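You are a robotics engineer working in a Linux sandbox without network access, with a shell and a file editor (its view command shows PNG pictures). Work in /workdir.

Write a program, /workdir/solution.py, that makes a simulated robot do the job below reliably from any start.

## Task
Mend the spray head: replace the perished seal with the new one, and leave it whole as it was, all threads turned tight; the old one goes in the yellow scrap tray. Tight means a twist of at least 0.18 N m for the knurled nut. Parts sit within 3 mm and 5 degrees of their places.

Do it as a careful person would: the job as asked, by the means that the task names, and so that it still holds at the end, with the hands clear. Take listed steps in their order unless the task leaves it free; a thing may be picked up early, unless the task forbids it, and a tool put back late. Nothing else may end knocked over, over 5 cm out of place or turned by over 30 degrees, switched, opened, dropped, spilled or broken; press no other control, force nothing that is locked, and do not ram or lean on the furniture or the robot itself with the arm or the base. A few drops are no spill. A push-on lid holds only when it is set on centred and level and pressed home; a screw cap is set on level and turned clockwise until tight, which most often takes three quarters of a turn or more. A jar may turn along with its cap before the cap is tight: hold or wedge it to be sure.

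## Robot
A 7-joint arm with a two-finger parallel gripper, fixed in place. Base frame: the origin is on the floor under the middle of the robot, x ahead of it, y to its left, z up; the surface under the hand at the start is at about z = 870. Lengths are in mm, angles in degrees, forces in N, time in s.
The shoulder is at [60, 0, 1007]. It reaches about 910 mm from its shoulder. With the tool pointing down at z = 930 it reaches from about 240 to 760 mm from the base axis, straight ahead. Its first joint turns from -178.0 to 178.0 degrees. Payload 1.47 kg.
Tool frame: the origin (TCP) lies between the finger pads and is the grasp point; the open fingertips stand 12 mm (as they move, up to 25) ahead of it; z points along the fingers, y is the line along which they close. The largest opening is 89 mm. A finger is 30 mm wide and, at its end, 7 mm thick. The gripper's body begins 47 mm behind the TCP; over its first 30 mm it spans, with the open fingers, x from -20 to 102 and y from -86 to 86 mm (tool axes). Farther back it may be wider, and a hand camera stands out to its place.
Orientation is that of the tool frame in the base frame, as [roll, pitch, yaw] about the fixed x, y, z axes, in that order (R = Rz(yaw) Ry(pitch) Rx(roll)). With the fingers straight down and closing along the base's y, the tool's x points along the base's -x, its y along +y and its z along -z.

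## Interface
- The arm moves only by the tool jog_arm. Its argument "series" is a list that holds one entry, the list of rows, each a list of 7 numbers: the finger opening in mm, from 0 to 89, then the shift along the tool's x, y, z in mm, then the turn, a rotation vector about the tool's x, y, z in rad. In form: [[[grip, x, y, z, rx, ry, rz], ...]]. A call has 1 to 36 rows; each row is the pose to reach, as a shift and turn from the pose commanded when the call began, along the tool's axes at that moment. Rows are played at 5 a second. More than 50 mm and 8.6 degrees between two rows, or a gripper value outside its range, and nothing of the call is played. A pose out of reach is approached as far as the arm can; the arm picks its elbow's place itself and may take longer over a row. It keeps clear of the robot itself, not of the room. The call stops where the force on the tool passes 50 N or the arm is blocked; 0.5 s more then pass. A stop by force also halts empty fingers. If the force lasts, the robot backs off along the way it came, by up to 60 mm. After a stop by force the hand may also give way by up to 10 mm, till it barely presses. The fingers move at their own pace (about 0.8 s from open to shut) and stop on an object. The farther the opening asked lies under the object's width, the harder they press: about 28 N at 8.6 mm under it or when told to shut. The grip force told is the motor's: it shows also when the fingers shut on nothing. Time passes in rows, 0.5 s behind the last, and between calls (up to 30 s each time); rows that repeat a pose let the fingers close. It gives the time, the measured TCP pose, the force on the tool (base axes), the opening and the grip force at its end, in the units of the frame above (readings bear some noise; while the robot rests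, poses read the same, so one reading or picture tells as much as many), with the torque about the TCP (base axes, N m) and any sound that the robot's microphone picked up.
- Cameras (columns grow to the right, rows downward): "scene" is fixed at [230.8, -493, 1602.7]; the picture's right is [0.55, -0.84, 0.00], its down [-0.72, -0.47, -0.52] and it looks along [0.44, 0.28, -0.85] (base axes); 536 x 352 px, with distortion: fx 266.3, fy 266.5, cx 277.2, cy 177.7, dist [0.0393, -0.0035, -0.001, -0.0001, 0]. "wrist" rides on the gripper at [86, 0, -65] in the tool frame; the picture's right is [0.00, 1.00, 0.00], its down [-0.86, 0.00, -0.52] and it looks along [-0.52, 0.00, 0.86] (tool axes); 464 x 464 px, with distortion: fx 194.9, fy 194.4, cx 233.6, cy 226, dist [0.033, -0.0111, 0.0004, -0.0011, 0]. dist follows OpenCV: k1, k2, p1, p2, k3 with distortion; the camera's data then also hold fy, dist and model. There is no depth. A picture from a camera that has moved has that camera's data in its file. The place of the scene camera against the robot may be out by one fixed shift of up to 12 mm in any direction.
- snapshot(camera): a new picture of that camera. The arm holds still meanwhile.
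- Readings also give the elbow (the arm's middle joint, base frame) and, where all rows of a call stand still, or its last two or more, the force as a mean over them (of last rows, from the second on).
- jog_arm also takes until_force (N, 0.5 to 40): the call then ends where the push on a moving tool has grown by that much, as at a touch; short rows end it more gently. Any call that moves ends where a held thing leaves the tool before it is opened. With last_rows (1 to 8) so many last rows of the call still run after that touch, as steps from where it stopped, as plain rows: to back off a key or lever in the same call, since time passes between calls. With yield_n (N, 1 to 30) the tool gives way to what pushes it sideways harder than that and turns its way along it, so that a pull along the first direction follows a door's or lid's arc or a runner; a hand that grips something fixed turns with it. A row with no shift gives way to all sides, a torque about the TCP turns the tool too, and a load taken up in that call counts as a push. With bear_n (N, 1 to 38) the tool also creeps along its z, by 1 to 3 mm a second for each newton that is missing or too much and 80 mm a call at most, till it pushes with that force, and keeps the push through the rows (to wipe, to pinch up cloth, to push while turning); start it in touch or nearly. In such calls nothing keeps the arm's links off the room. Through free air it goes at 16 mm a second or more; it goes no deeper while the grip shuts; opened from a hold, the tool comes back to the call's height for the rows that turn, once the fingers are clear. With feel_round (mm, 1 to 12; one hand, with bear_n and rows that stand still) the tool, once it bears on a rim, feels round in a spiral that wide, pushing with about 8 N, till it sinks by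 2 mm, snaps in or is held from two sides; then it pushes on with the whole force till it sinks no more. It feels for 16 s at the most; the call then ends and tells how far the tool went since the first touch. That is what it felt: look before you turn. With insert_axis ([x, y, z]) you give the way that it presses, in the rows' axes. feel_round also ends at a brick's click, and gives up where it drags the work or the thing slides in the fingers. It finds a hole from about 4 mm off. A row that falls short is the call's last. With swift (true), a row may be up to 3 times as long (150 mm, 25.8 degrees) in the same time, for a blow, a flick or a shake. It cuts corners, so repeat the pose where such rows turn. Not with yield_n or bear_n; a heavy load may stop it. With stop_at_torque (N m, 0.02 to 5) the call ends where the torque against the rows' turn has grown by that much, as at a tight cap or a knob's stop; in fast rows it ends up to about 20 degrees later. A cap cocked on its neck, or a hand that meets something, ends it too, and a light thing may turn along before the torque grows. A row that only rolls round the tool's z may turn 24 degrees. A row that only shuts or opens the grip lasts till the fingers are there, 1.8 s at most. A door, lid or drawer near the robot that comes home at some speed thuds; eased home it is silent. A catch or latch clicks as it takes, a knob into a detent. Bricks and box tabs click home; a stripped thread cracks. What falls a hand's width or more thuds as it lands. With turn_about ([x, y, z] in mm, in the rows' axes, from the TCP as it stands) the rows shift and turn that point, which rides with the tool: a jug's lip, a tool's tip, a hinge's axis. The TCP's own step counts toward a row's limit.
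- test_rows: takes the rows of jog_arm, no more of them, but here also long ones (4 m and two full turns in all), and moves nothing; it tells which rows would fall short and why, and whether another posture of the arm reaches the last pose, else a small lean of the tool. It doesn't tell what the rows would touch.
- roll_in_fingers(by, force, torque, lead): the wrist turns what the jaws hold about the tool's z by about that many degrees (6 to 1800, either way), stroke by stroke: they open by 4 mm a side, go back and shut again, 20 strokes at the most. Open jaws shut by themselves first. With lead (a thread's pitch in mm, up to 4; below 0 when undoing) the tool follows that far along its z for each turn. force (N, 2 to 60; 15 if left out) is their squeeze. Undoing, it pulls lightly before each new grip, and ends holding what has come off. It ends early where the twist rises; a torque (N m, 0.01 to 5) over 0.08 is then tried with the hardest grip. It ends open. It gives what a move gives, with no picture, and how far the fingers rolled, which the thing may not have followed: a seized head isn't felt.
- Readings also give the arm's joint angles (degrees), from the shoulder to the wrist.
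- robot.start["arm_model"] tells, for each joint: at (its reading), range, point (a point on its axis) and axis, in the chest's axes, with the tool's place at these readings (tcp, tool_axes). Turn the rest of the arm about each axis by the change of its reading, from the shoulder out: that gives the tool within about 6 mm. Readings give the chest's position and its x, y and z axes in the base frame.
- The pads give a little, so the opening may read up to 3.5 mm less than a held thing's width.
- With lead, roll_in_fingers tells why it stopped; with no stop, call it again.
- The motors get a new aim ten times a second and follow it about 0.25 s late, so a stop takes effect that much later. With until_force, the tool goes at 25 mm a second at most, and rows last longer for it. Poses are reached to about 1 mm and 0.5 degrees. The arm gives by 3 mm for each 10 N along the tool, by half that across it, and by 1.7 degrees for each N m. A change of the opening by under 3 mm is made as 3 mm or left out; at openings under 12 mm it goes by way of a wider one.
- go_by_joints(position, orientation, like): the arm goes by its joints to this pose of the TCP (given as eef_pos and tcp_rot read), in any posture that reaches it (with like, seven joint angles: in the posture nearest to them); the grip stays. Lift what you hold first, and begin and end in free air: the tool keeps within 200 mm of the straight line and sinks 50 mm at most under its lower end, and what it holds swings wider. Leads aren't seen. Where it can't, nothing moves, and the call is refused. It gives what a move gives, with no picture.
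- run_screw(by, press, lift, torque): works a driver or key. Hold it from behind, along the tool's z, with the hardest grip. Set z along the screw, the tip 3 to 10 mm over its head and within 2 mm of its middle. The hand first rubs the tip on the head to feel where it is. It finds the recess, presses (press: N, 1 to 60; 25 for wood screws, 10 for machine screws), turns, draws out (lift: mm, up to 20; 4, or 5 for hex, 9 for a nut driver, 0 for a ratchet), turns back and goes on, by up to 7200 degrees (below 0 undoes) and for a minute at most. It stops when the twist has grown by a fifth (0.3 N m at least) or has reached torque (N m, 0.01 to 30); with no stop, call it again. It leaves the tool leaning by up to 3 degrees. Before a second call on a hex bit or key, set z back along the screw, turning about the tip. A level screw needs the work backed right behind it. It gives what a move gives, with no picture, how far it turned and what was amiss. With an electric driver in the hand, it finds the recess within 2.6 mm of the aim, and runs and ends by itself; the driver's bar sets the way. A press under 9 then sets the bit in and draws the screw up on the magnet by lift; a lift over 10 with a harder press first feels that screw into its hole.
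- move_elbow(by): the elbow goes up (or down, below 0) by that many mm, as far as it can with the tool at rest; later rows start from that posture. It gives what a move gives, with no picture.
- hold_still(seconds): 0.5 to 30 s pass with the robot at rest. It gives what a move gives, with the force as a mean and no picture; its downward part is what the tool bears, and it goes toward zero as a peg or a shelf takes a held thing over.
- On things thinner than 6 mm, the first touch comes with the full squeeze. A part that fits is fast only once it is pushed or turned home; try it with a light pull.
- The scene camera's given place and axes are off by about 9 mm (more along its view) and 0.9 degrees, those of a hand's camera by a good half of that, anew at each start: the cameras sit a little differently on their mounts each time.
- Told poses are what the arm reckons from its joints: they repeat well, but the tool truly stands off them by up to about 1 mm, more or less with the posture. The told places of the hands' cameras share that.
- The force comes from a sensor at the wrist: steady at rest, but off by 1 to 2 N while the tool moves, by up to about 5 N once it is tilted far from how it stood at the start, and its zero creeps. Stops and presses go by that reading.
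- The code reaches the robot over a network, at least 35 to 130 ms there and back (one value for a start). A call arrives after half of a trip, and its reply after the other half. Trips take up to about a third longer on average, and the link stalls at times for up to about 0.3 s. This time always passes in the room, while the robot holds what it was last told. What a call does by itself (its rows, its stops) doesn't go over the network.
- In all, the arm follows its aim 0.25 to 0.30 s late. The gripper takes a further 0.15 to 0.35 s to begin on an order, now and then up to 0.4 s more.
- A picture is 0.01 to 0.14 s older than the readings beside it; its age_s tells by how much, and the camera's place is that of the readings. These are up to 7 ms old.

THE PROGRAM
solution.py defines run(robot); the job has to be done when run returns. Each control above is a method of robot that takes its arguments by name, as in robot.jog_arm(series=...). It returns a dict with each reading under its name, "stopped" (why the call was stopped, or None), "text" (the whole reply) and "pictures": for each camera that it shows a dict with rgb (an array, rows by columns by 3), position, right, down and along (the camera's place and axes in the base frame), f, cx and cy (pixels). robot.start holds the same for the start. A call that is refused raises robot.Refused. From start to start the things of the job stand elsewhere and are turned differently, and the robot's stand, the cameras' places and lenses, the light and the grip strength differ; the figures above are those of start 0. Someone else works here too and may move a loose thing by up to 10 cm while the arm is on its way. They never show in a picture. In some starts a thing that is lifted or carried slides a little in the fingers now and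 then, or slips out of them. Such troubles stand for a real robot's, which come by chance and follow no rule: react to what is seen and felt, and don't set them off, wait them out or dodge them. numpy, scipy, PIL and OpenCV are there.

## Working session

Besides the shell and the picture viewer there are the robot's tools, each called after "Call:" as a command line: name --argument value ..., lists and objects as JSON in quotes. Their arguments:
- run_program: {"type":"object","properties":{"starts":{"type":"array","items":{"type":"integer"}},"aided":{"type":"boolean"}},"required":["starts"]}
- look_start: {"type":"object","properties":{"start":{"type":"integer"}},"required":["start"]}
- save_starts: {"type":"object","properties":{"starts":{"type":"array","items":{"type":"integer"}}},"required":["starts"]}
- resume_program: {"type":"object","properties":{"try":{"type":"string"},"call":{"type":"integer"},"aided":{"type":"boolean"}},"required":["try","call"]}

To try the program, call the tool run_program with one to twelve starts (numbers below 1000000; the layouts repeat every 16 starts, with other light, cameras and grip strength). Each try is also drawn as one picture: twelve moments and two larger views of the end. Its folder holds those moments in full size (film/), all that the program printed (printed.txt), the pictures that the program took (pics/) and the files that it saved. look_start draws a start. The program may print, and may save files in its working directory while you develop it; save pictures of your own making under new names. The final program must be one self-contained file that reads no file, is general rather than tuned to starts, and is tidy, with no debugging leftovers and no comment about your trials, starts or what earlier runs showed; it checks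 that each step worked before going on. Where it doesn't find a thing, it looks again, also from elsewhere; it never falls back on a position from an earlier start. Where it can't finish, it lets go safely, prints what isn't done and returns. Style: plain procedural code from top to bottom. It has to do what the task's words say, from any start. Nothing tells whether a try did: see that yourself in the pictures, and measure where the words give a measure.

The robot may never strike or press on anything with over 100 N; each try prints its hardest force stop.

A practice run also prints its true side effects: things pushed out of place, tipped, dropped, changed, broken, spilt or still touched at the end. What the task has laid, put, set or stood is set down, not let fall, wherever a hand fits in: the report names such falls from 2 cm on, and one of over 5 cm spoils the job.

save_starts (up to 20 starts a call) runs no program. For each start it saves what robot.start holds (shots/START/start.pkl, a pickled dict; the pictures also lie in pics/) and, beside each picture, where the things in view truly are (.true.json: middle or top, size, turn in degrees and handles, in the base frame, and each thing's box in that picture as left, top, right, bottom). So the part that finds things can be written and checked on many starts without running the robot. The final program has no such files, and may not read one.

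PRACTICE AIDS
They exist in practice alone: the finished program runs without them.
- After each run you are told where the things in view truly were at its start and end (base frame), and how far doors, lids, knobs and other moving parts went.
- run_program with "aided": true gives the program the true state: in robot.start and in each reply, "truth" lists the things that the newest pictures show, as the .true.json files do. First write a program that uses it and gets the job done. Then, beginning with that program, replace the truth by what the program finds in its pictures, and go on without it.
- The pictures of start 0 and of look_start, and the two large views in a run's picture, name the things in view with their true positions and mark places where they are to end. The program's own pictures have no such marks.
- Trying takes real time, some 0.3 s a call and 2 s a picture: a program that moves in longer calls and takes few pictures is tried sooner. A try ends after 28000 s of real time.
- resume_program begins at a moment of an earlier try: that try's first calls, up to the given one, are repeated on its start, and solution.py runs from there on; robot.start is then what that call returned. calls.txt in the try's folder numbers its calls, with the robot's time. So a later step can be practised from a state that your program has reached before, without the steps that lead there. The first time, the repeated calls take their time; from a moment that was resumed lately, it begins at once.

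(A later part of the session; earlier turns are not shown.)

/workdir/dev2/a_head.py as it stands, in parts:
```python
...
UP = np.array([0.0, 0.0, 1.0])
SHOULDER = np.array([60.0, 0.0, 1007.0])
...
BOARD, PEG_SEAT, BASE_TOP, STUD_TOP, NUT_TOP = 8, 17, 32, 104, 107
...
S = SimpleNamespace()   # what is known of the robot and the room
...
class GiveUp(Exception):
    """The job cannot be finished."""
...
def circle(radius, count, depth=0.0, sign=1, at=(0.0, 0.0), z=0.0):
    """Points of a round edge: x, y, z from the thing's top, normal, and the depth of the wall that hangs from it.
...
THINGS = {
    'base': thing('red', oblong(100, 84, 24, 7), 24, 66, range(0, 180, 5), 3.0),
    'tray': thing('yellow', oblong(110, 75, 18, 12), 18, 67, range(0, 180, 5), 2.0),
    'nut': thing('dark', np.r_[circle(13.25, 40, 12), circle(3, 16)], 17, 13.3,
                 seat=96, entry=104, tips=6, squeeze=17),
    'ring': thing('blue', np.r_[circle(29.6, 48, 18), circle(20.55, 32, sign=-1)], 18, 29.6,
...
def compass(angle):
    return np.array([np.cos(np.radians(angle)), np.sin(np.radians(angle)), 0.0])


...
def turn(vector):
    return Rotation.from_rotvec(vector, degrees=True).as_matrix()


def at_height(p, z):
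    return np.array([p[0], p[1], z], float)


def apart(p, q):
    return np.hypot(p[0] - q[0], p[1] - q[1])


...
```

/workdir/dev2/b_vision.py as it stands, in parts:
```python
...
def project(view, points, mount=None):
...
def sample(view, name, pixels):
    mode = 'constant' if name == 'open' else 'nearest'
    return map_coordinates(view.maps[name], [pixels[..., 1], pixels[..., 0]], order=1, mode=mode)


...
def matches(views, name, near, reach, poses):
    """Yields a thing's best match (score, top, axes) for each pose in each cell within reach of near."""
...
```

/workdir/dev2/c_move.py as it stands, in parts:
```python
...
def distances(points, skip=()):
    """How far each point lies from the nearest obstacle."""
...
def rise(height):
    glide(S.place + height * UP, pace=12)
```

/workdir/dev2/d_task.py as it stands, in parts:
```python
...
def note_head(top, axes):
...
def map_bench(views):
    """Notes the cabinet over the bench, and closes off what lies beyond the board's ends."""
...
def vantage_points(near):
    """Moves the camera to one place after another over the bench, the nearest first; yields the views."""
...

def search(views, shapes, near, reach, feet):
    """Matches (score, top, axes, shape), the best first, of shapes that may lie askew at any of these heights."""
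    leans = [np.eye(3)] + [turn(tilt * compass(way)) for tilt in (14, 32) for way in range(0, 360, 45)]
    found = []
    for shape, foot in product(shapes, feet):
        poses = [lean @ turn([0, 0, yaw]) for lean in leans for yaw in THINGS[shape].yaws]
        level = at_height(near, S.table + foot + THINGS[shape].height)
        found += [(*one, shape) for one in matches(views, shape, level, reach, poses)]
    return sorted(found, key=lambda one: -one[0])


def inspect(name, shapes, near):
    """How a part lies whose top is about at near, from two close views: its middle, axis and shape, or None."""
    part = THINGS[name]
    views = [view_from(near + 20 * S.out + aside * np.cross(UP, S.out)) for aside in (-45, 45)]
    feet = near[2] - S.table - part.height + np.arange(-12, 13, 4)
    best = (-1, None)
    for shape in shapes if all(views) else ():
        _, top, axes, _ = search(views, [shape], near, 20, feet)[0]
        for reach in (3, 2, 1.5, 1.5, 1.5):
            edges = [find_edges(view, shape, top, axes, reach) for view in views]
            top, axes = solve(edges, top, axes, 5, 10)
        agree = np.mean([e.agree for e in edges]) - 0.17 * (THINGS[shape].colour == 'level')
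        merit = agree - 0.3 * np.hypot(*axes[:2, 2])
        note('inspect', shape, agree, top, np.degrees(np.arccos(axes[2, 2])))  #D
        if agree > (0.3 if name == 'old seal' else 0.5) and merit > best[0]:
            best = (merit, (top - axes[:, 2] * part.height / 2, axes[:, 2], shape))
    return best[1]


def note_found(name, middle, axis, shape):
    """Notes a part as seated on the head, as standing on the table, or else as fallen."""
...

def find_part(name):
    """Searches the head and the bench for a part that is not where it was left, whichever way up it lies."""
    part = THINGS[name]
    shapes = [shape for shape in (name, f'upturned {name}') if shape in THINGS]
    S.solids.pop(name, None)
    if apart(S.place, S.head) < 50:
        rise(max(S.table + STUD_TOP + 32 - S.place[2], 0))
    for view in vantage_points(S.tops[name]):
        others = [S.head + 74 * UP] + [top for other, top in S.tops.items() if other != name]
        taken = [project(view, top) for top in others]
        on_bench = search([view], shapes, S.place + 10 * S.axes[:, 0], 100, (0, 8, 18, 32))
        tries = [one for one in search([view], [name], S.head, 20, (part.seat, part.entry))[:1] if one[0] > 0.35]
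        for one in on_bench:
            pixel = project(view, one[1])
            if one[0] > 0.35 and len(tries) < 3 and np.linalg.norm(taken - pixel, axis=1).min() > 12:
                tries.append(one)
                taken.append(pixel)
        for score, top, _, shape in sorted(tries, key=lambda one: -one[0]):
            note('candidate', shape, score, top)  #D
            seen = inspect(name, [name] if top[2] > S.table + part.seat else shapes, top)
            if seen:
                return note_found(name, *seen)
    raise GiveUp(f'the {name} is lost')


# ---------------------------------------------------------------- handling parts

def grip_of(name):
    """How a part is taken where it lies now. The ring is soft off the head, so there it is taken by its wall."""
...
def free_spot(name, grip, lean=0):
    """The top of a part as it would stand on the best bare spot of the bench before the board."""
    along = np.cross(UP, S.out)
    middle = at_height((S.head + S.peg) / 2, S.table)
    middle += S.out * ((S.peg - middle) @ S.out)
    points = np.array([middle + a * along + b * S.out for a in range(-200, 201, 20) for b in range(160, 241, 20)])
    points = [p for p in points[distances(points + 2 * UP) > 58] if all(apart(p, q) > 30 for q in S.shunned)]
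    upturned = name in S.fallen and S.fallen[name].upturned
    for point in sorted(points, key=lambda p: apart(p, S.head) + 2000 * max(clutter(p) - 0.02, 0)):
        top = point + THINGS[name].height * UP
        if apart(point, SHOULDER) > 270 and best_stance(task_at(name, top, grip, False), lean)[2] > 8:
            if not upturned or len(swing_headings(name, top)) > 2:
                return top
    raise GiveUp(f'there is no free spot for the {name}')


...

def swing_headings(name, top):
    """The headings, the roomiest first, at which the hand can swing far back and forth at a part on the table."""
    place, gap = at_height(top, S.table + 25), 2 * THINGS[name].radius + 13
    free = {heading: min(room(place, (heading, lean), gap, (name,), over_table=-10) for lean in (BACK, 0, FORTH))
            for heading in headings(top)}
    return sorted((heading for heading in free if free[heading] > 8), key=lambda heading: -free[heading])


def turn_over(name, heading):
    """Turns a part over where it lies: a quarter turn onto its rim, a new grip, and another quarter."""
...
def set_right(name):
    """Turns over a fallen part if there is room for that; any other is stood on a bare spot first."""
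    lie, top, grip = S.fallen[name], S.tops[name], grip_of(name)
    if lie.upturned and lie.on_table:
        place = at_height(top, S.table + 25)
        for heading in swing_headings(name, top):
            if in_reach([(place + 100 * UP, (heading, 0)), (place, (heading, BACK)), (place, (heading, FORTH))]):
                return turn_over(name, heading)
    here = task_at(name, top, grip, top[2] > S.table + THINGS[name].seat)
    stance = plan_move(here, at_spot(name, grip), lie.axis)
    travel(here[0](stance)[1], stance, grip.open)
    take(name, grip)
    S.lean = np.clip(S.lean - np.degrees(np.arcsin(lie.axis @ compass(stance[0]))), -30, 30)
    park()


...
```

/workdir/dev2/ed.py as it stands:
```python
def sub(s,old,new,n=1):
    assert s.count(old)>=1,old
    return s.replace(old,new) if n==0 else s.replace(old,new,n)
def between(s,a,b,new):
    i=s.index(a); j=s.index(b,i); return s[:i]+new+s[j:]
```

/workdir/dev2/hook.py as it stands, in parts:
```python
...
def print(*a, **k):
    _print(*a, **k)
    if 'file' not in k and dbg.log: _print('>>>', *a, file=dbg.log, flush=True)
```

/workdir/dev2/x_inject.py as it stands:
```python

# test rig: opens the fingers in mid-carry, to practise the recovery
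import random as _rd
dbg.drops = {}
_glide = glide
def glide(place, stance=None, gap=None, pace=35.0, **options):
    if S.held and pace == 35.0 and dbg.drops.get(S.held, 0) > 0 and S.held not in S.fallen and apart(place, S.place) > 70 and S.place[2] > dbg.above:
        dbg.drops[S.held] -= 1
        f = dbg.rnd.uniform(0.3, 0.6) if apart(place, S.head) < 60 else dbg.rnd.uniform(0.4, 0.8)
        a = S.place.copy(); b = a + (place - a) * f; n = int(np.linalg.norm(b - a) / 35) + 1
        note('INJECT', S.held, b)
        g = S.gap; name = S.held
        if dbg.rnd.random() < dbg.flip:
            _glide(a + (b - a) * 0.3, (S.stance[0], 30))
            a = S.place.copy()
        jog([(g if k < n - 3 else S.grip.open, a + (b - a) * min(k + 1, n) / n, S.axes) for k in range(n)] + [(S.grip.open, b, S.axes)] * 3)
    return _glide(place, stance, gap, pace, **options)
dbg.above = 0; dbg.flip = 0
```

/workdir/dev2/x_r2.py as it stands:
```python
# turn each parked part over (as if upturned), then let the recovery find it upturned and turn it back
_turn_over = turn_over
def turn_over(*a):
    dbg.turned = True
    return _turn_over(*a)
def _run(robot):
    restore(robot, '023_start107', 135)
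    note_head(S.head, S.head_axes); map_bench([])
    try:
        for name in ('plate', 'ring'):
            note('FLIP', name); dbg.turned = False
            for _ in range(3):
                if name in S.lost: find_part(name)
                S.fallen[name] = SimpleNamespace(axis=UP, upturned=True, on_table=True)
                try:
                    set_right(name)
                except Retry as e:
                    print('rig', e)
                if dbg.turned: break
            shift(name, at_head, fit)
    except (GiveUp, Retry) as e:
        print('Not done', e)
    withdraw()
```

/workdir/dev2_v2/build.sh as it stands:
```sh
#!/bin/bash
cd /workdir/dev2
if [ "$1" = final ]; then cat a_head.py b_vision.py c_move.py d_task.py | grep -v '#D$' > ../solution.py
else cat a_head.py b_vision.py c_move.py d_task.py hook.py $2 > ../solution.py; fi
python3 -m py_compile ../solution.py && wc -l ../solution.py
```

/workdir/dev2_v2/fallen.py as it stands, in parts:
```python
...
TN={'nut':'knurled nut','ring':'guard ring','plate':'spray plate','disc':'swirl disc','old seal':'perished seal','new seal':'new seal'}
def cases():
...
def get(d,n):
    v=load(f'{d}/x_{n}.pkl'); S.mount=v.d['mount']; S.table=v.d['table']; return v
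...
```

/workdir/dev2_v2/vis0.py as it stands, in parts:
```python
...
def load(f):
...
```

View /workdir/view/a.png

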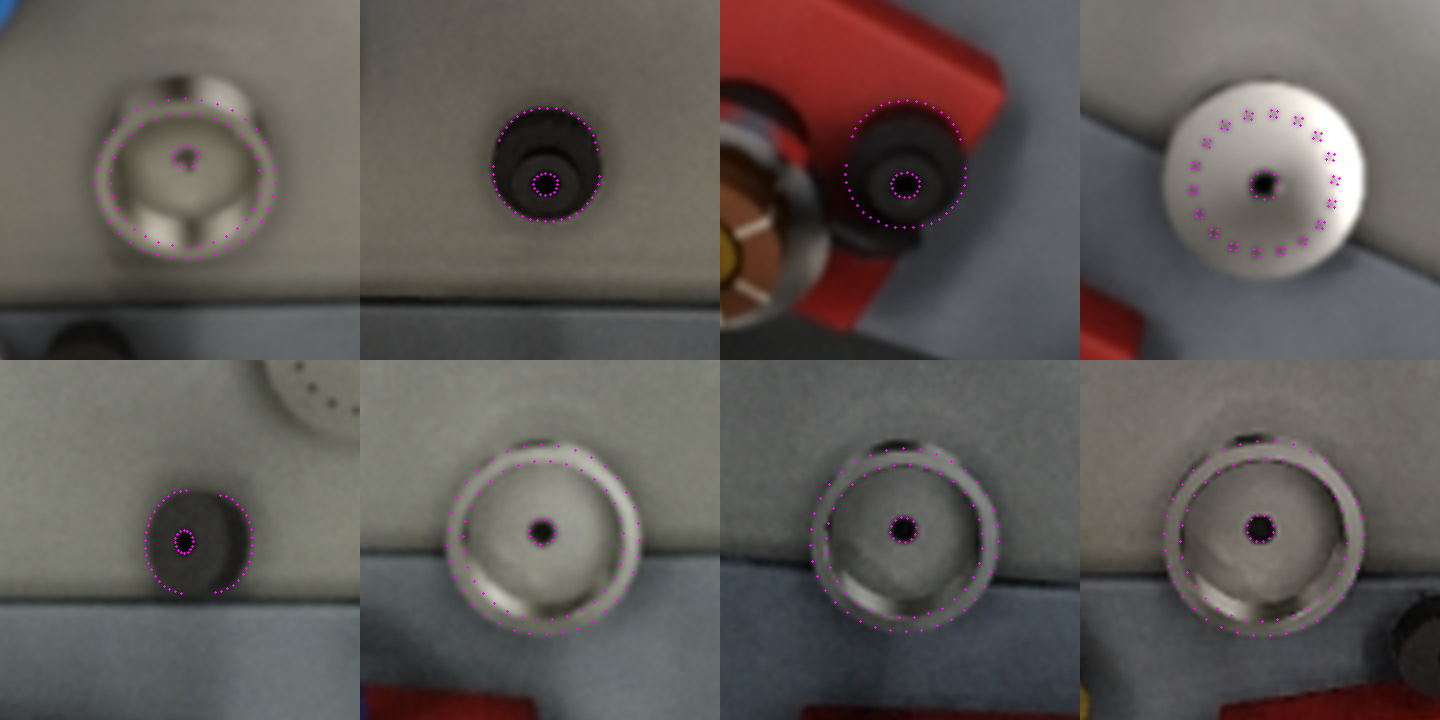

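```bash
cd /workdir; python3 - <<'E'
import cv2,json,glob,numpy as np
ims=[]
for s in (1,2,7,0,12,11):
    f=glob.glob(f'shots/{s}/pics/*scene.png')[0]; im=cv2.imread(f); c=json.load(open(f[:-4]+'.json'))
    t=json.load(open(f[:-4]+'.true.json')); t=t if isinstance(t,list) else next(v for v in t.values() if isinstance(v,list) and v and isinstance(v[0],dict))
    t={x['name']:x for x in t}
    if 'new seal' not in t or 'spray head' not in t: ims.append(im); continue
    p=np.array(t['new seal']['centre']); h=np.array(t['spray head']['centre']); y=np.radians(t['new seal']['yaw'])
    a=np.array([np.cos(y),np.sin(y),0]); o=np.array([-a[1],a[0],0]); a*=np.sign((h-p)@a); o*=np.sign((np.array([60,0,0])-p)@o)
    m=p+a*((h-p)@a)/2; m[2]=870
    for i in range(-280,281,40):
        for j in range(160,321,40):
            q=m+i*a+j*o-np.array(c['position']); z=q@c['along']
            u=(int(c['cx']+c['f']*(q@c['right'])/z),int(c['cy']+c['f']*(q@c['down'])/z))
            cv2.circle(im,u,1,(0,255,0) if abs(i)<=200 and j<=240 else (255,0,255),-1)
    ims.append(im)
cv2.imwrite('view/b.png',np.vstack([np.hstack(ims[:3]),np.hstack(ims[3:])])); print('ok')
E
```

```text
ok
```

View /workdir/view/b.png

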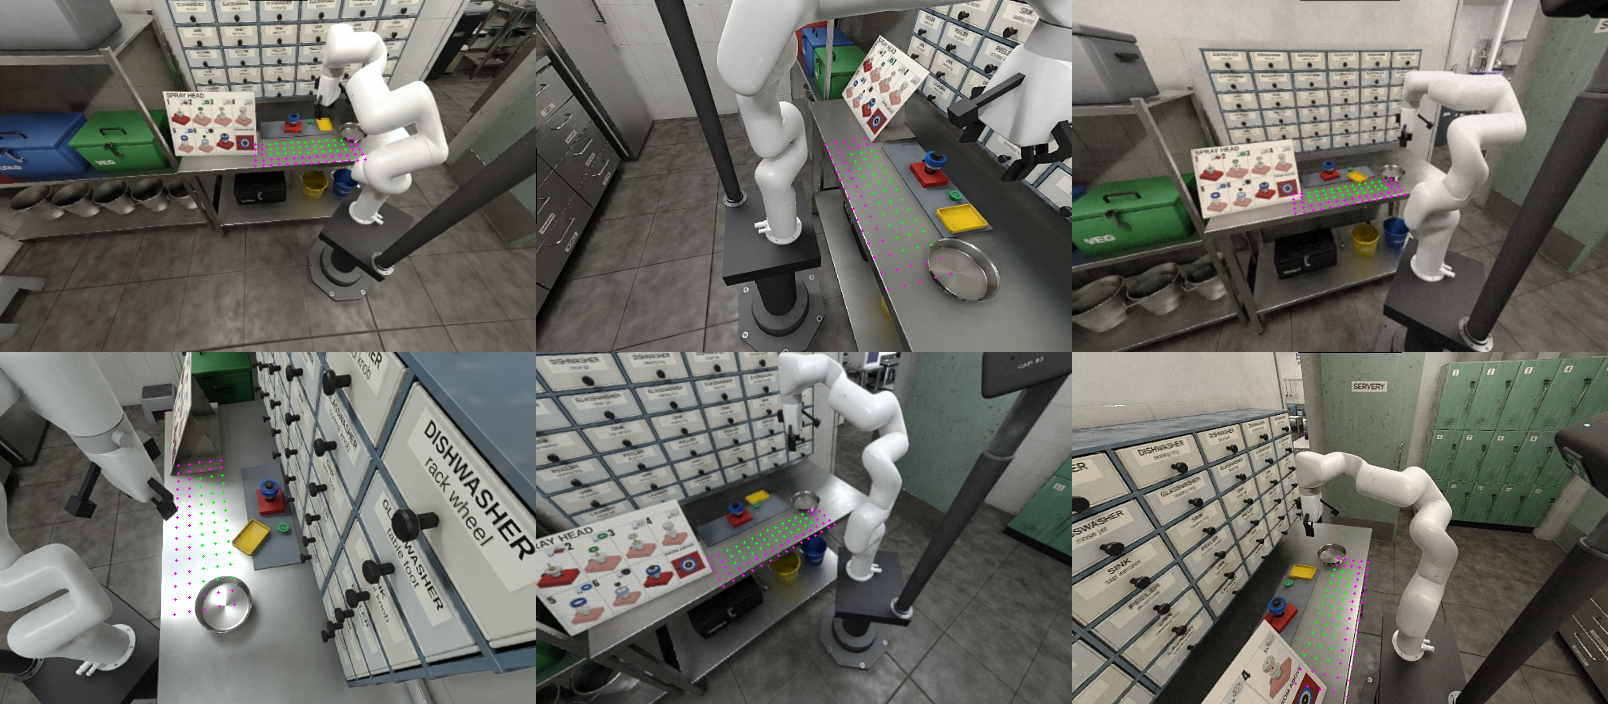

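```bash
cd /workdir/dev2; python3 - <<'E'
exec(open('ed.py').read())
d=open('d_task.py').read()
d=sub(d,"for b in range(160, 241, 20)])","for b in range(160, 261, 20)])")
d=sub(d,"points[distances(points + 2 * UP) > 58] if","points[distances(points + 2 * UP, (name,)) > 58]\n              if")
d=sub(d,"if not upturned or len(swing_headings(name, top)) > 2:","if not upturned or swing_headings(name, top, 6):")
d=sub(d,"def swing_headings(name, top):","def swing_headings(name, top, least):")
d=sub(d,"if free[heading] > 8)","if free[heading] > least)")
d=sub(d,"for heading in swing_headings(name, top):","for heading in swing_headings(name, top, 2):")
open('d_task.py','w').write(d)
E
cat > t14.py <<'E'
import pickle,glob,re,time
for f in ('a_head','b_vision','c_move','d_task'): exec(open(f'/workdir/dev2/{f}.py').read())
def note(*a): pass
dbg=SimpleNamespace()
np.set_printoptions(suppress=True,precision=0)
for d in sorted(glob.glob('/workdir/runs/02[12]_*')):
    m=re.search(r'===== old seal scrap after call (\d+)',open(d+'/log.txt').read())
    if not m: continue
    out=''; t0=time.time()
    for name in ('nut','ring','plate','disc'):
        vars(S).clear(); vars(S).update(pickle.load(open(f'{d}/ck_{m.group(1)}.pkl','rb'))); S.overviews=pickle.load(open(d+'/ck_views.pkl','rb'))
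        S.shunned=[]; S.fallen={name:SimpleNamespace(axis=UP,upturned=True,on_table=True)}
        note_head(S.head,S.head_axes); out0=S.out; map_bench([])
        S.solids.pop(name)
        try:
            top=free_spot(name,grip_of(name)); out+=f' {name}:{len(swing_headings(name,top,2))}@{apart(top,SHOULDER):.0f}'
        except GiveUp: out+=f' {name}:NONE'
    print(d[-12:],out,'%.0fs'%(time.time()-t0),flush=True)
E
python3 t14.py
```

```text
s/021_start0  nut:4@472 ring:9@457 plate:10@515 disc:4@472 1s
/021_start12  nut:20@459 ring:24@435 plate:3@545 disc:25@445 0s
/021_start14  nut:8@411 ring:5@392 plate:17@485 disc:10@332 1s
s/021_start3  nut:15@377 ring:26@411 plate:9@393 disc:12@426 0s
s/021_start4  nut:7@437 ring:15@481 plate:18@420 disc:10@365 0s
s/021_start5  nut:3@366 ring:7@382 plate:11@424 disc:9@467 0s
s/021_start6  nut:4@373 ring:3@452 plate:15@373 disc:3@335 0s
s/021_start7  nut:8@486 ring:11@520 plate:11@468 disc:9@406 0s
022_start104  nut:30@298 ring:4@377 plate:13@414 disc:8@303 0s
022_start105  nut:7@430 ring:16@402 plate:3@506 disc:10@322 1s
022_start106  nut:19@433 ring:24@404 plate:5@510 disc:11@323 0s
022_start108  nut:17@469 ring:23@446 plate:3@542 disc:7@370 0s
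022_start111  nut:18@324 ring:27@322 plate:3@406 disc:3@303 0s
022_start113  nut:18@422 ring:26@407 plate:4@493 disc:9@336 0s
022_start130  nut:6@319 ring:17@372 plate:18@307 disc:19@289 1s
022_start164  nut:8@435 ring:3@507 plate:18@416 disc:6@398 0s
022_start181  nut:2@380 ring:9@435 plate:7@379 disc:3@471 0s
```

```bash
cd /workdir/dev2; python3 - <<'E'
exec(open('ed.py').read())
d=open('d_task.py').read()
d=sub(d,"if not upturned or swing_headings(name, top, 6):","if not upturned or apart(point, SHOULDER) > 330 and swing_headings(name, top, 6):")
d=sub(d,"                return turn_over(name, heading)\n","                return turn_over(name, heading)\n        S.shunned.append(top)\n")
open('d_task.py','w').write(d)
E
python3 t14.py | grep -c NONE; ./build.sh dev "x_r2.py"
```

```text
0
1514 ../solution.py
```

Call:
resume_program --try "023_start107" --call 135 --aided true

```text
start 107: the program ran to its end; ended at 433 s after 110 calls; force stops 0; side effects: none; picture: runs/028_start107/film.png
truly, at the start (base frame, mm): spray head middle [555.0, 65.0, 926.0], turned -107.0 degrees; new seal middle [590.0, -88.0, 891.0], turned -90.0 degrees; spray plate middle [555.0, 65.0, 950.0], turned -107.0 degrees; guard ring middle [555.0, 65.0, 955.0], turned -107.0 degrees; knurled nut middle [555.0, 65.0, 968.0], turned -107.0 degrees; yellow scrap tray top [555.0, -165.0, 882.0], turned -90.0 degrees; spray head leaflet middle [449.0, 438.0, 1003.0], turned -98.0 degrees
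truly, at the end (base frame, mm): spray head middle [555.0, 64.0, 926.0], turned -107.0 degrees; new seal middle [590.0, -89.0, 891.0], turned -90.0 degrees; swirl disc middle [419.0, -116.0, 874.0], turned -133.0 degrees; spray plate middle [556.0, 64.0, 950.0], turned -108.0 degrees; guard ring middle [556.0, 64.0, 954.0], turned -108.0 degrees; knurled nut middle [419.0, 63.0, 878.0], turned 10.0 degrees; yellow scrap tray top [555.0, -166.0, 882.0], turned -90.0 degrees; repair board middle [555.0, -1.0, 882.0], turned -90.0 degrees; laundry plug fuse drawer middle [770.0, 90.0, 1030.0], slid to -0.0 (shut 0.0, open 135.0); scrap tray middle [555.0, -166.0, 887.0], turned -90.0 degrees; urn lid knob drawer middle [770.0, 90.0, 1115.0], slid to 0.0 (shut 0.0, open 135.0); peeler control knob drawer middle [770.0, 90.0, 1200.0], slid to 0.0 (shut 0.0, open 135.0); laundry control knob drawer middle [770.0, -90.0, 1030.0], slid to 0.0 (shut 0.0, open 135.0); urn control knob drawer middle [770.0, -90.0, 1115.0], slid to -0.0 (shut 0.0, open 135.0); spray head leaflet middle [449.0, 438.0, 1003.0], turned -98.0 degrees; laundry sealing ring drawer middle [770.0, 270.0, 1030.0], slid to 0.0 (shut 0.0, open 135.0)
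truly, parts that move: laundry control knob drawer slides from 0 (shut) to 135 (open) mm: 0 at the start, 0 to 0 on the way, 0 at the end; laundry table foot drawer slides from 0 (shut) to 135 (open) mm: 0 at the start, 0 to 0 on the way, 0 at the end; urn control knob drawer slides from 0 (shut) to 135 (open) mm: -0 at the start, -0 to -0 on the way, -0 at the end; laundry plug fuse drawer slides from 0 (shut) to 135 (open) mm: -0 at the start, -0 to -0 on the way, -0 at the end; urn plug fuse drawer slides from 0 (shut) to 135 (open) mm: 0 at the start, 0 to 0 on the way, 0 at the end; peeler hose tail drawer slides from 0 (shut) to 135 (open) mm: 0 at the start, 0 to 0 on the way, 0 at the end; urn lid knob drawer slides from 0 (shut) to 135 (open) mm: 0 at the start, 0 to 0 on the way, 0 at the end; laundry sealing ring drawer slides from 0 (shut) to 135 (open) mm: 0 at the start, 0 to 0 on the way, 0 at the end
rig the ring was not caught
t 432.5 real 321 cpu 31
```

```bash
cd /workdir; grep -v '^  #' runs/028_start107/log.txt | grep -v "^travel\|^dab\|^head \|pic " | cut -c1-130 | head -120; grep -h " g44 " runs/028_start107/log.txt | dev2/lg 120 | head -30
```

```text
FLIP plate
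stance [539.0, 0.0] room 13.06
      TRUE new seal (590.0, -89.0, 891.0, -90.0, 0)
      TRUE swirl disc (419.0, -116.0, 874.0, -133.0, 0)
      TRUE spray plate (360.0, -178.0, 880.0, -146.0, 0)
      TRUE guard ring (362.0, 20.0, 879.0, -114.0, 0)
      TRUE steel parts dish (450.0, -300.0, 891.0, -90.0, 0)
      TRUE scrap tray (555.0, -166.0, 887.0, -90.0, 0)
      TRUE repair board (555.0, -1.0, 882.0, -90.0, 0)
candidate plate 0.38 [ 358.63 -178.16  889.78]
      TRUE spray head (555.0, 64.0, 926.0, -107.0, 0)
      TRUE knurled nut (419.0, 63.0, 878.0, 10.0, 0)
inspect plate 0.85 [ 360.31 -179.36  888.19] 0.97
inspect upturned plate 0.15 [ 360.07 -179.48  884.57] 26.4
===== plate fit after call 168
candidate upturned plate 0.51 [ 359.7  -181.37  889.78]
inspect plate 0.2 [ 358.09 -179.66  885.29] 10.47
inspect upturned plate 0.59 [ 360.06 -180.74  888.79] 1.13
      TRUE spray plate (360.0, -181.0, 880.0, -146.0, 0)
candidate plate 0.42 [ 359.7  -181.75  889.78]
inspect plate 0.79 [ 360.13 -182.21  888.87] 0.8
inspect upturned plate 0.24 [ 354.13 -178.    897.61] 15.53
stance [495.0, 0.0] room 29.44
part plate 0.58 0.96 [-0.18 -0.34  0.  ]
      TRUE spray plate (555.0, 62.0, 990.0, -108.0, 0)
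      TRUE perished seal (555.0, 63.0, 944.0, -107.0, 0)
held plate 0.62 0.95 [ 0.5  -1.19  0.  ] free 0.95 [-0.27 -1.26  0.7 ] [-0.22  0.23]
fitted off plate -0.1
      TRUE spray plate (556.0, 63.0, 950.0, -108.0, 0)
part plate 0.46 0.88 [ 0.52 -0.08  0.  ]
FLIP ring
>>> rig the ring was not caught
===== ring fit after call 222
candidate ring 0.78 [363.21  18.69 887.78]
inspect ring 0.88 [363.01  18.59 886.95] 1.05
inspect upturned ring 0.53 [364.74  19.39 888.69] 8.42
stance [525.0, 0.0] room 20.97
part ring 0.7 0.96 [-0.29 -0.08  0.  ]
      TRUE guard ring (556.0, 62.0, 989.0, -109.0, 0)
held ring 0.62 0.93 [-0.92 -1.2  -0.  ] free 0.93 [-0.66 -1.15 -0.2 ] [0.45 0.22]
fitted off ring 0.33
      TRUE guard ring (556.0, 64.0, 954.0, -108.0, 0)
part ring 0.74 0.94 [-0.05  0.24  0.  ]
>>> t 432.5 real 321 cpu 31
  #220 399.1 1 g44  [427.8, -27.4, 895.5] F [0.3, -0.5, 1.1] T -0.02 g 43.8 0.0  
```

```bash
cd /workdir/dev2; python3 - <<'E'
exec(open('ed.py').read())
d=open('d_task.py').read()
d=between(d,"def search(","def inspect(",'''def search(views, shape, near, reach, feet):
    """Matches (score, top, axes), the best first, of a thing that may lie askew at any of these heights."""
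    leans = [np.eye(3)] + [turn(tilt * compass(way)) for tilt in (14, 32) for way in range(0, 360, 45)]
    poses = [lean @ turn([0, 0, yaw]) for lean in leans for yaw in THINGS[shape].yaws]
    levels = [at_height(near, S.table + foot + THINGS[shape].height) for foot in feet]
    return sorted((one for level in levels for one in matches(views, shape, level, reach, poses)),
                  key=lambda one: -one[0])


def likely_places(view, name, shapes):
    """Where a lost part's top may be, the likeliest first: on the head, or on the bench clear of the other parts."""
    part = THINGS[name]
    found = search([view], name, S.head, 20, (part.seat, part.entry))[:1]
    for shape in shapes:
        others = [S.head + 74 * UP] + [top for other, top in S.tops.items() if other != name]
        taken = list(project(view, np.array(others)))
        for one in search([view], shape, S.place + 10 * S.axes[:, 0], 100, (0, 8, 18, 32)):
            pixel = project(view, one[1])
            if len(taken) < len(others) + 2 and np.linalg.norm(taken - pixel, axis=1).min() > 14:
                found.append(one)
                taken.append(pixel)
    note('likely', [(round(float(s), 2), t.round()) for s, t, _ in found])  #D
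    return [top for score, top, _ in sorted(found, key=lambda one: -one[0]) if score > 0.33]


''')
d=sub(d,"search(views, [shape], near, 20, feet)[0]","search(views, shape, near, 20, feet)[0]")
d=sub(d,"        _, top, axes, _ = search(views","        _, top, axes = search(views")
d=between(d,"def find_part(","# ---------------------------------------------------------------- handling parts",'''def find_part(name):
    """Searches the head and the bench for a part that is not where it was left, whichever way up it lies."""
    shapes = [shape for shape in (name, f'upturned {name}') if shape in THINGS]
    S.solids.pop(name, None)
    if apart(S.place, S.head) < 50:
        rise(max(S.table + STUD_TOP + 32 - S.place[2], 0))
    for view in vantage_points(S.tops[name]):
        for top in likely_places(view, name, shapes):
            seen = inspect(name, [name] if top[2] > S.table + THINGS[name].seat else shapes, top)
            if seen:
                return note_found(name, *seen)
    raise GiveUp(f'the {name} is lost')


''')
open('d_task.py','w').write(d)
E
cat > t15.py <<'E'
exec(open('/workdir/dev2/fallen.py').read().split("if __name__")[0])
_m=measured
for f in ('c_move','d_task'): exec(open(f'/workdir/dev2/{f}.py').read())
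def note(*a): print('   ',*a)
for d,n,*p in cases():
    if n not in sys.argv[1:]: continue
    v=get(d,p[0]); t=v.truth.get(TN[n])
    if not t or 'spray head' not in v.truth: continue
    S.place,S.axes=v.pose; S.head=at_height(v.truth['spray head']['centre'],S.table)
    S.tops={k:at_height(v.truth[x]['centre'],v.truth[x]['foot_top_z'][1]) for k,x in TN.items() if x in v.truth}
    print(d.split('_')[-1],n,t['centre'],t['tilt'],'head',S.head[:2])
    likely_places(v,n,[n,'upturned '+n])
E
python3 t15.py plate disc nut | sed 's/array//g; s/  */ /g'
```

```text
start107 nut [491.0, 52.0, 886.0] 0 head [555. 64.]
 likely [(0.27, ([573., 58., 991.])), (0.74, ([492., 51., 895.])), (0.4, ([387., 98., 887.])), (0.74, ([492., 51., 895.])), (0.45, ([388., 97., 887.]))]
start107 disc [499.0, 3.0, 882.0] 180 head [555. 64.]
 likely [(0.25, ([535., 76., 956.])), (0.3, ([547., 60., 910.])), (0.29, ([486., 32., 878.])), (0.8, ([499., 2., 886.])), (0.3, ([379., 96., 910.]))]
start107 plate [428.0, 85.0, 880.0] 180 head [555. 64.]
 likely [(0.11, ([535., 58., 960.])), (0.18, ([394., 84., 922.])), (0.17, ([415., 86., 922.])), (0.5, ([423., 84., 898.])), (0.22, ([472., 174., 908.]))]
start14 nut [556.0, 82.0, 878.0] 180 head [644. -16.]
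 likely [(0.25, ([625., -31., 983.])), (0.87, ([554., 81., 887.])), (0.42, ([581., 196., 919.])), (0.9, ([554., 81., 887.])), (0.45, ([515., 144., 895.]))]
start14 disc [451.0, 6.0, 874.0] 180 head [644. -16.]
 likely [(0.3, ([629., -17., 956.])), (0.32, ([325., 95., 886.])), (0.31, ([346., 124., 896.])), (0.82, ([450., 6., 878.])), (0.2, ([508., -22., 896.]))]
start147 nut [526.0, -325.0, 910.0] 180 head [ 510. -361.]
 likely [(0.34, ([ 522., -370., 984.])), (0.69, ([ 525., -325., 920.])), (0.59, ([ 508., -360., 920.])), (0.69, ([ 526., -325., 920.])), (0.57, ([ 507., -360., 920.]))]
start147 disc [396.0, -361.0, 882.0] 0 head [ 510. -361.]
 likely [(0.26, ([ 493., -361., 957.])), (0.77, ([ 395., -361., 887.])), (0.34, ([ 406., -343., 897.])), (0.8, ([ 389., -357., 897.])), (0.24, ([ 338., -307., 911.]))]
start147 plate [486.0, -250.0, 885.0] 14 head [ 510. -361.]
 likely [(0.15, ([ 495., -341., 961.])), (0.44, ([ 482., -249., 899.])), (0.17, ([ 356., -266., 923.])), (0.42, ([ 357., -279., 909.])), (0.39, ([ 467., -242., 923.]))]
start147 disc [440.0, -400.0, 882.0] 180 head [ 510. -361.]
 likely [(0.28, ([ 499., -366., 957.])), (0.31, ([ 454., -272., 911.])), (0.31, ([ 503., -359., 911.])), (0.8, ([ 441., -400., 887.])), (0.31, ([ 384., -326., 911.]))]
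start3 nut [471.0, -247.0, 881.0] 44 head [ 510. -360.]
 likely [(0.27, ([ 524., -344., 991.])), (0.71, ([ 467., -250., 887.])), (0.36, ([ 522., -196., 905.])), (0.68, ([ 452., -234., 919.])), (0.44, ([ 357., -309., 887.]))]
start3 disc [418.0, -364.0, 882.0] 0 head [ 510. -360.]
 likely [(0.22, ([ 515., -340., 956.])), (0.78, ([ 418., -365., 886.])), (0.35, ([ 409., -330., 910.])), (0.79, ([ 417., -364., 886.])), (0.48, ([ 459., -250., 896.]))]
start3 plate [488.0, -274.0, 888.0] 0 head [ 510. -360.]
 likely [(0.15, ([ 505., -340., 960.])), (0.44, ([ 488., -275., 898.])), (0.18, ([ 361., -265., 922.])), (0.38, ([ 489., -276., 898.])), (0.25, ([ 512., -311., 922.]))]
start3 plate [482.0, -254.0, 885.0] 166 head [ 510. -360.]
 likely [(0.14, ([ 503., -340., 960.])), (0.31, ([ 480., -252., 890.])), (0.21, ([ 421., -310., 922.])), (0.46, ([ 480., -252., 898.])), (0.35, ([ 452., -319., 922.]))]
start5 nut [472.0, -239.0, 878.0] 0 head [ 432. -441.]
 likely [(0.16, ([ 452., -421., 991.])), (0.87, ([ 464., -239., 895.])), (0.42, ([ 274., -358., 905.])), (0.86, ([ 464., -239., 895.])), (0.42, ([ 461., -276., 919.]))]
start5 disc [385.0, -444.0, 906.0] 0 head [ 432. -441.]
 likely [(0.31, ([ 417., -437., 956.])), (0.83, ([ 384., -444., 910.])), (0.38, ([ 417., -451., 896.])), (0.77, ([ 384., -443., 910.])), (0.39, ([ 425., -438., 910.]))]
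start5 plate [341.0, -384.0, 884.0] 168 head [ 432. -441.]
 likely [(0.19, ([ 412., -422., 960.])), (0.28, ([ 337., -381., 890.])), (0.18, ([ 325., -276., 922.])), (0.51, ([ 341., -384., 890.])), (0.26, ([ 325., -277., 922.]))]
start7 nut [628.0, -210.0, 886.0] 0 head [ 675. -251.]
 likely [(0.41, ([ 681., -270., 992.])), (0.82, ([ 628., -209., 896.])), (0.51, ([ 671., -245., 920.])), (0.79, ([ 629., -209., 896.])), (0.51, ([ 684., -231., 920.]))]
start7 disc [494.0, -291.0, 883.0] 173 head [ 675. -251.]
 likely [(0.22, ([ 657., -239., 957.])), (0.36, ([ 480., -255., 897.])), (0.33, ([ 453., -312., 911.])), (0.69, ([ 497., -293., 879.])), (0.34, ([ 368., -343., 911.]))]
start7 plate [578.0, -218.0, 884.0] 168 head [ 675. -251.]
 likely [(0.17, ([ 661., -236., 961.])), (0.28, ([ 564., -209., 909.])), (0.23, ([ 580., -190., 923.])), (0.54, ([ 579., -217., 891.])), (0.35, ([ 602., -101., 891.]))]
```

```bash
cd /workdir/dev2; python3 - <<'E'
exec(open('ed.py').read())
d=open('d_task.py').read()
d=sub(d,"if agree > (0.3 if name == 'old seal' else 0.5) and","if agree > {'old seal': 0.4, 'nut': 0.66}.get(name, 0.5) and")
open('d_task.py','w').write(d)
E
cat > x_r3.py <<'E'
_shift = shift
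def shift(name, target, deliver):
    dbg.drops = {name: 1} if (name, deliver.__name__) in dbg.plan else {}
    return _shift(name, target, deliver)
_run0 = _run
def _run(robot):
    dbg.rnd = _rd.Random(int(abs(robot.start['eef_pos'][0]*1000+robot.start['pictures']['wrist']['f']*100)))
    moves = [(n, 'park') for n in ('nut', 'ring', 'plate', 'disc')] + [('old seal', 'scrap')] + [(n, 'fit') for n in ('new seal', 'disc', 'plate', 'ring', 'nut')]
    dbg.plan = dbg.rnd.sample(moves, 2) + [('plate', dbg.rnd.choice(('park', 'fit')))]
    dbg.flip = 0.3
    print(dbg.plan)
    _run0(robot)
E
./build.sh dev "x_inject.py x_r3.py"
```

```text
1524 ../solution.py
```

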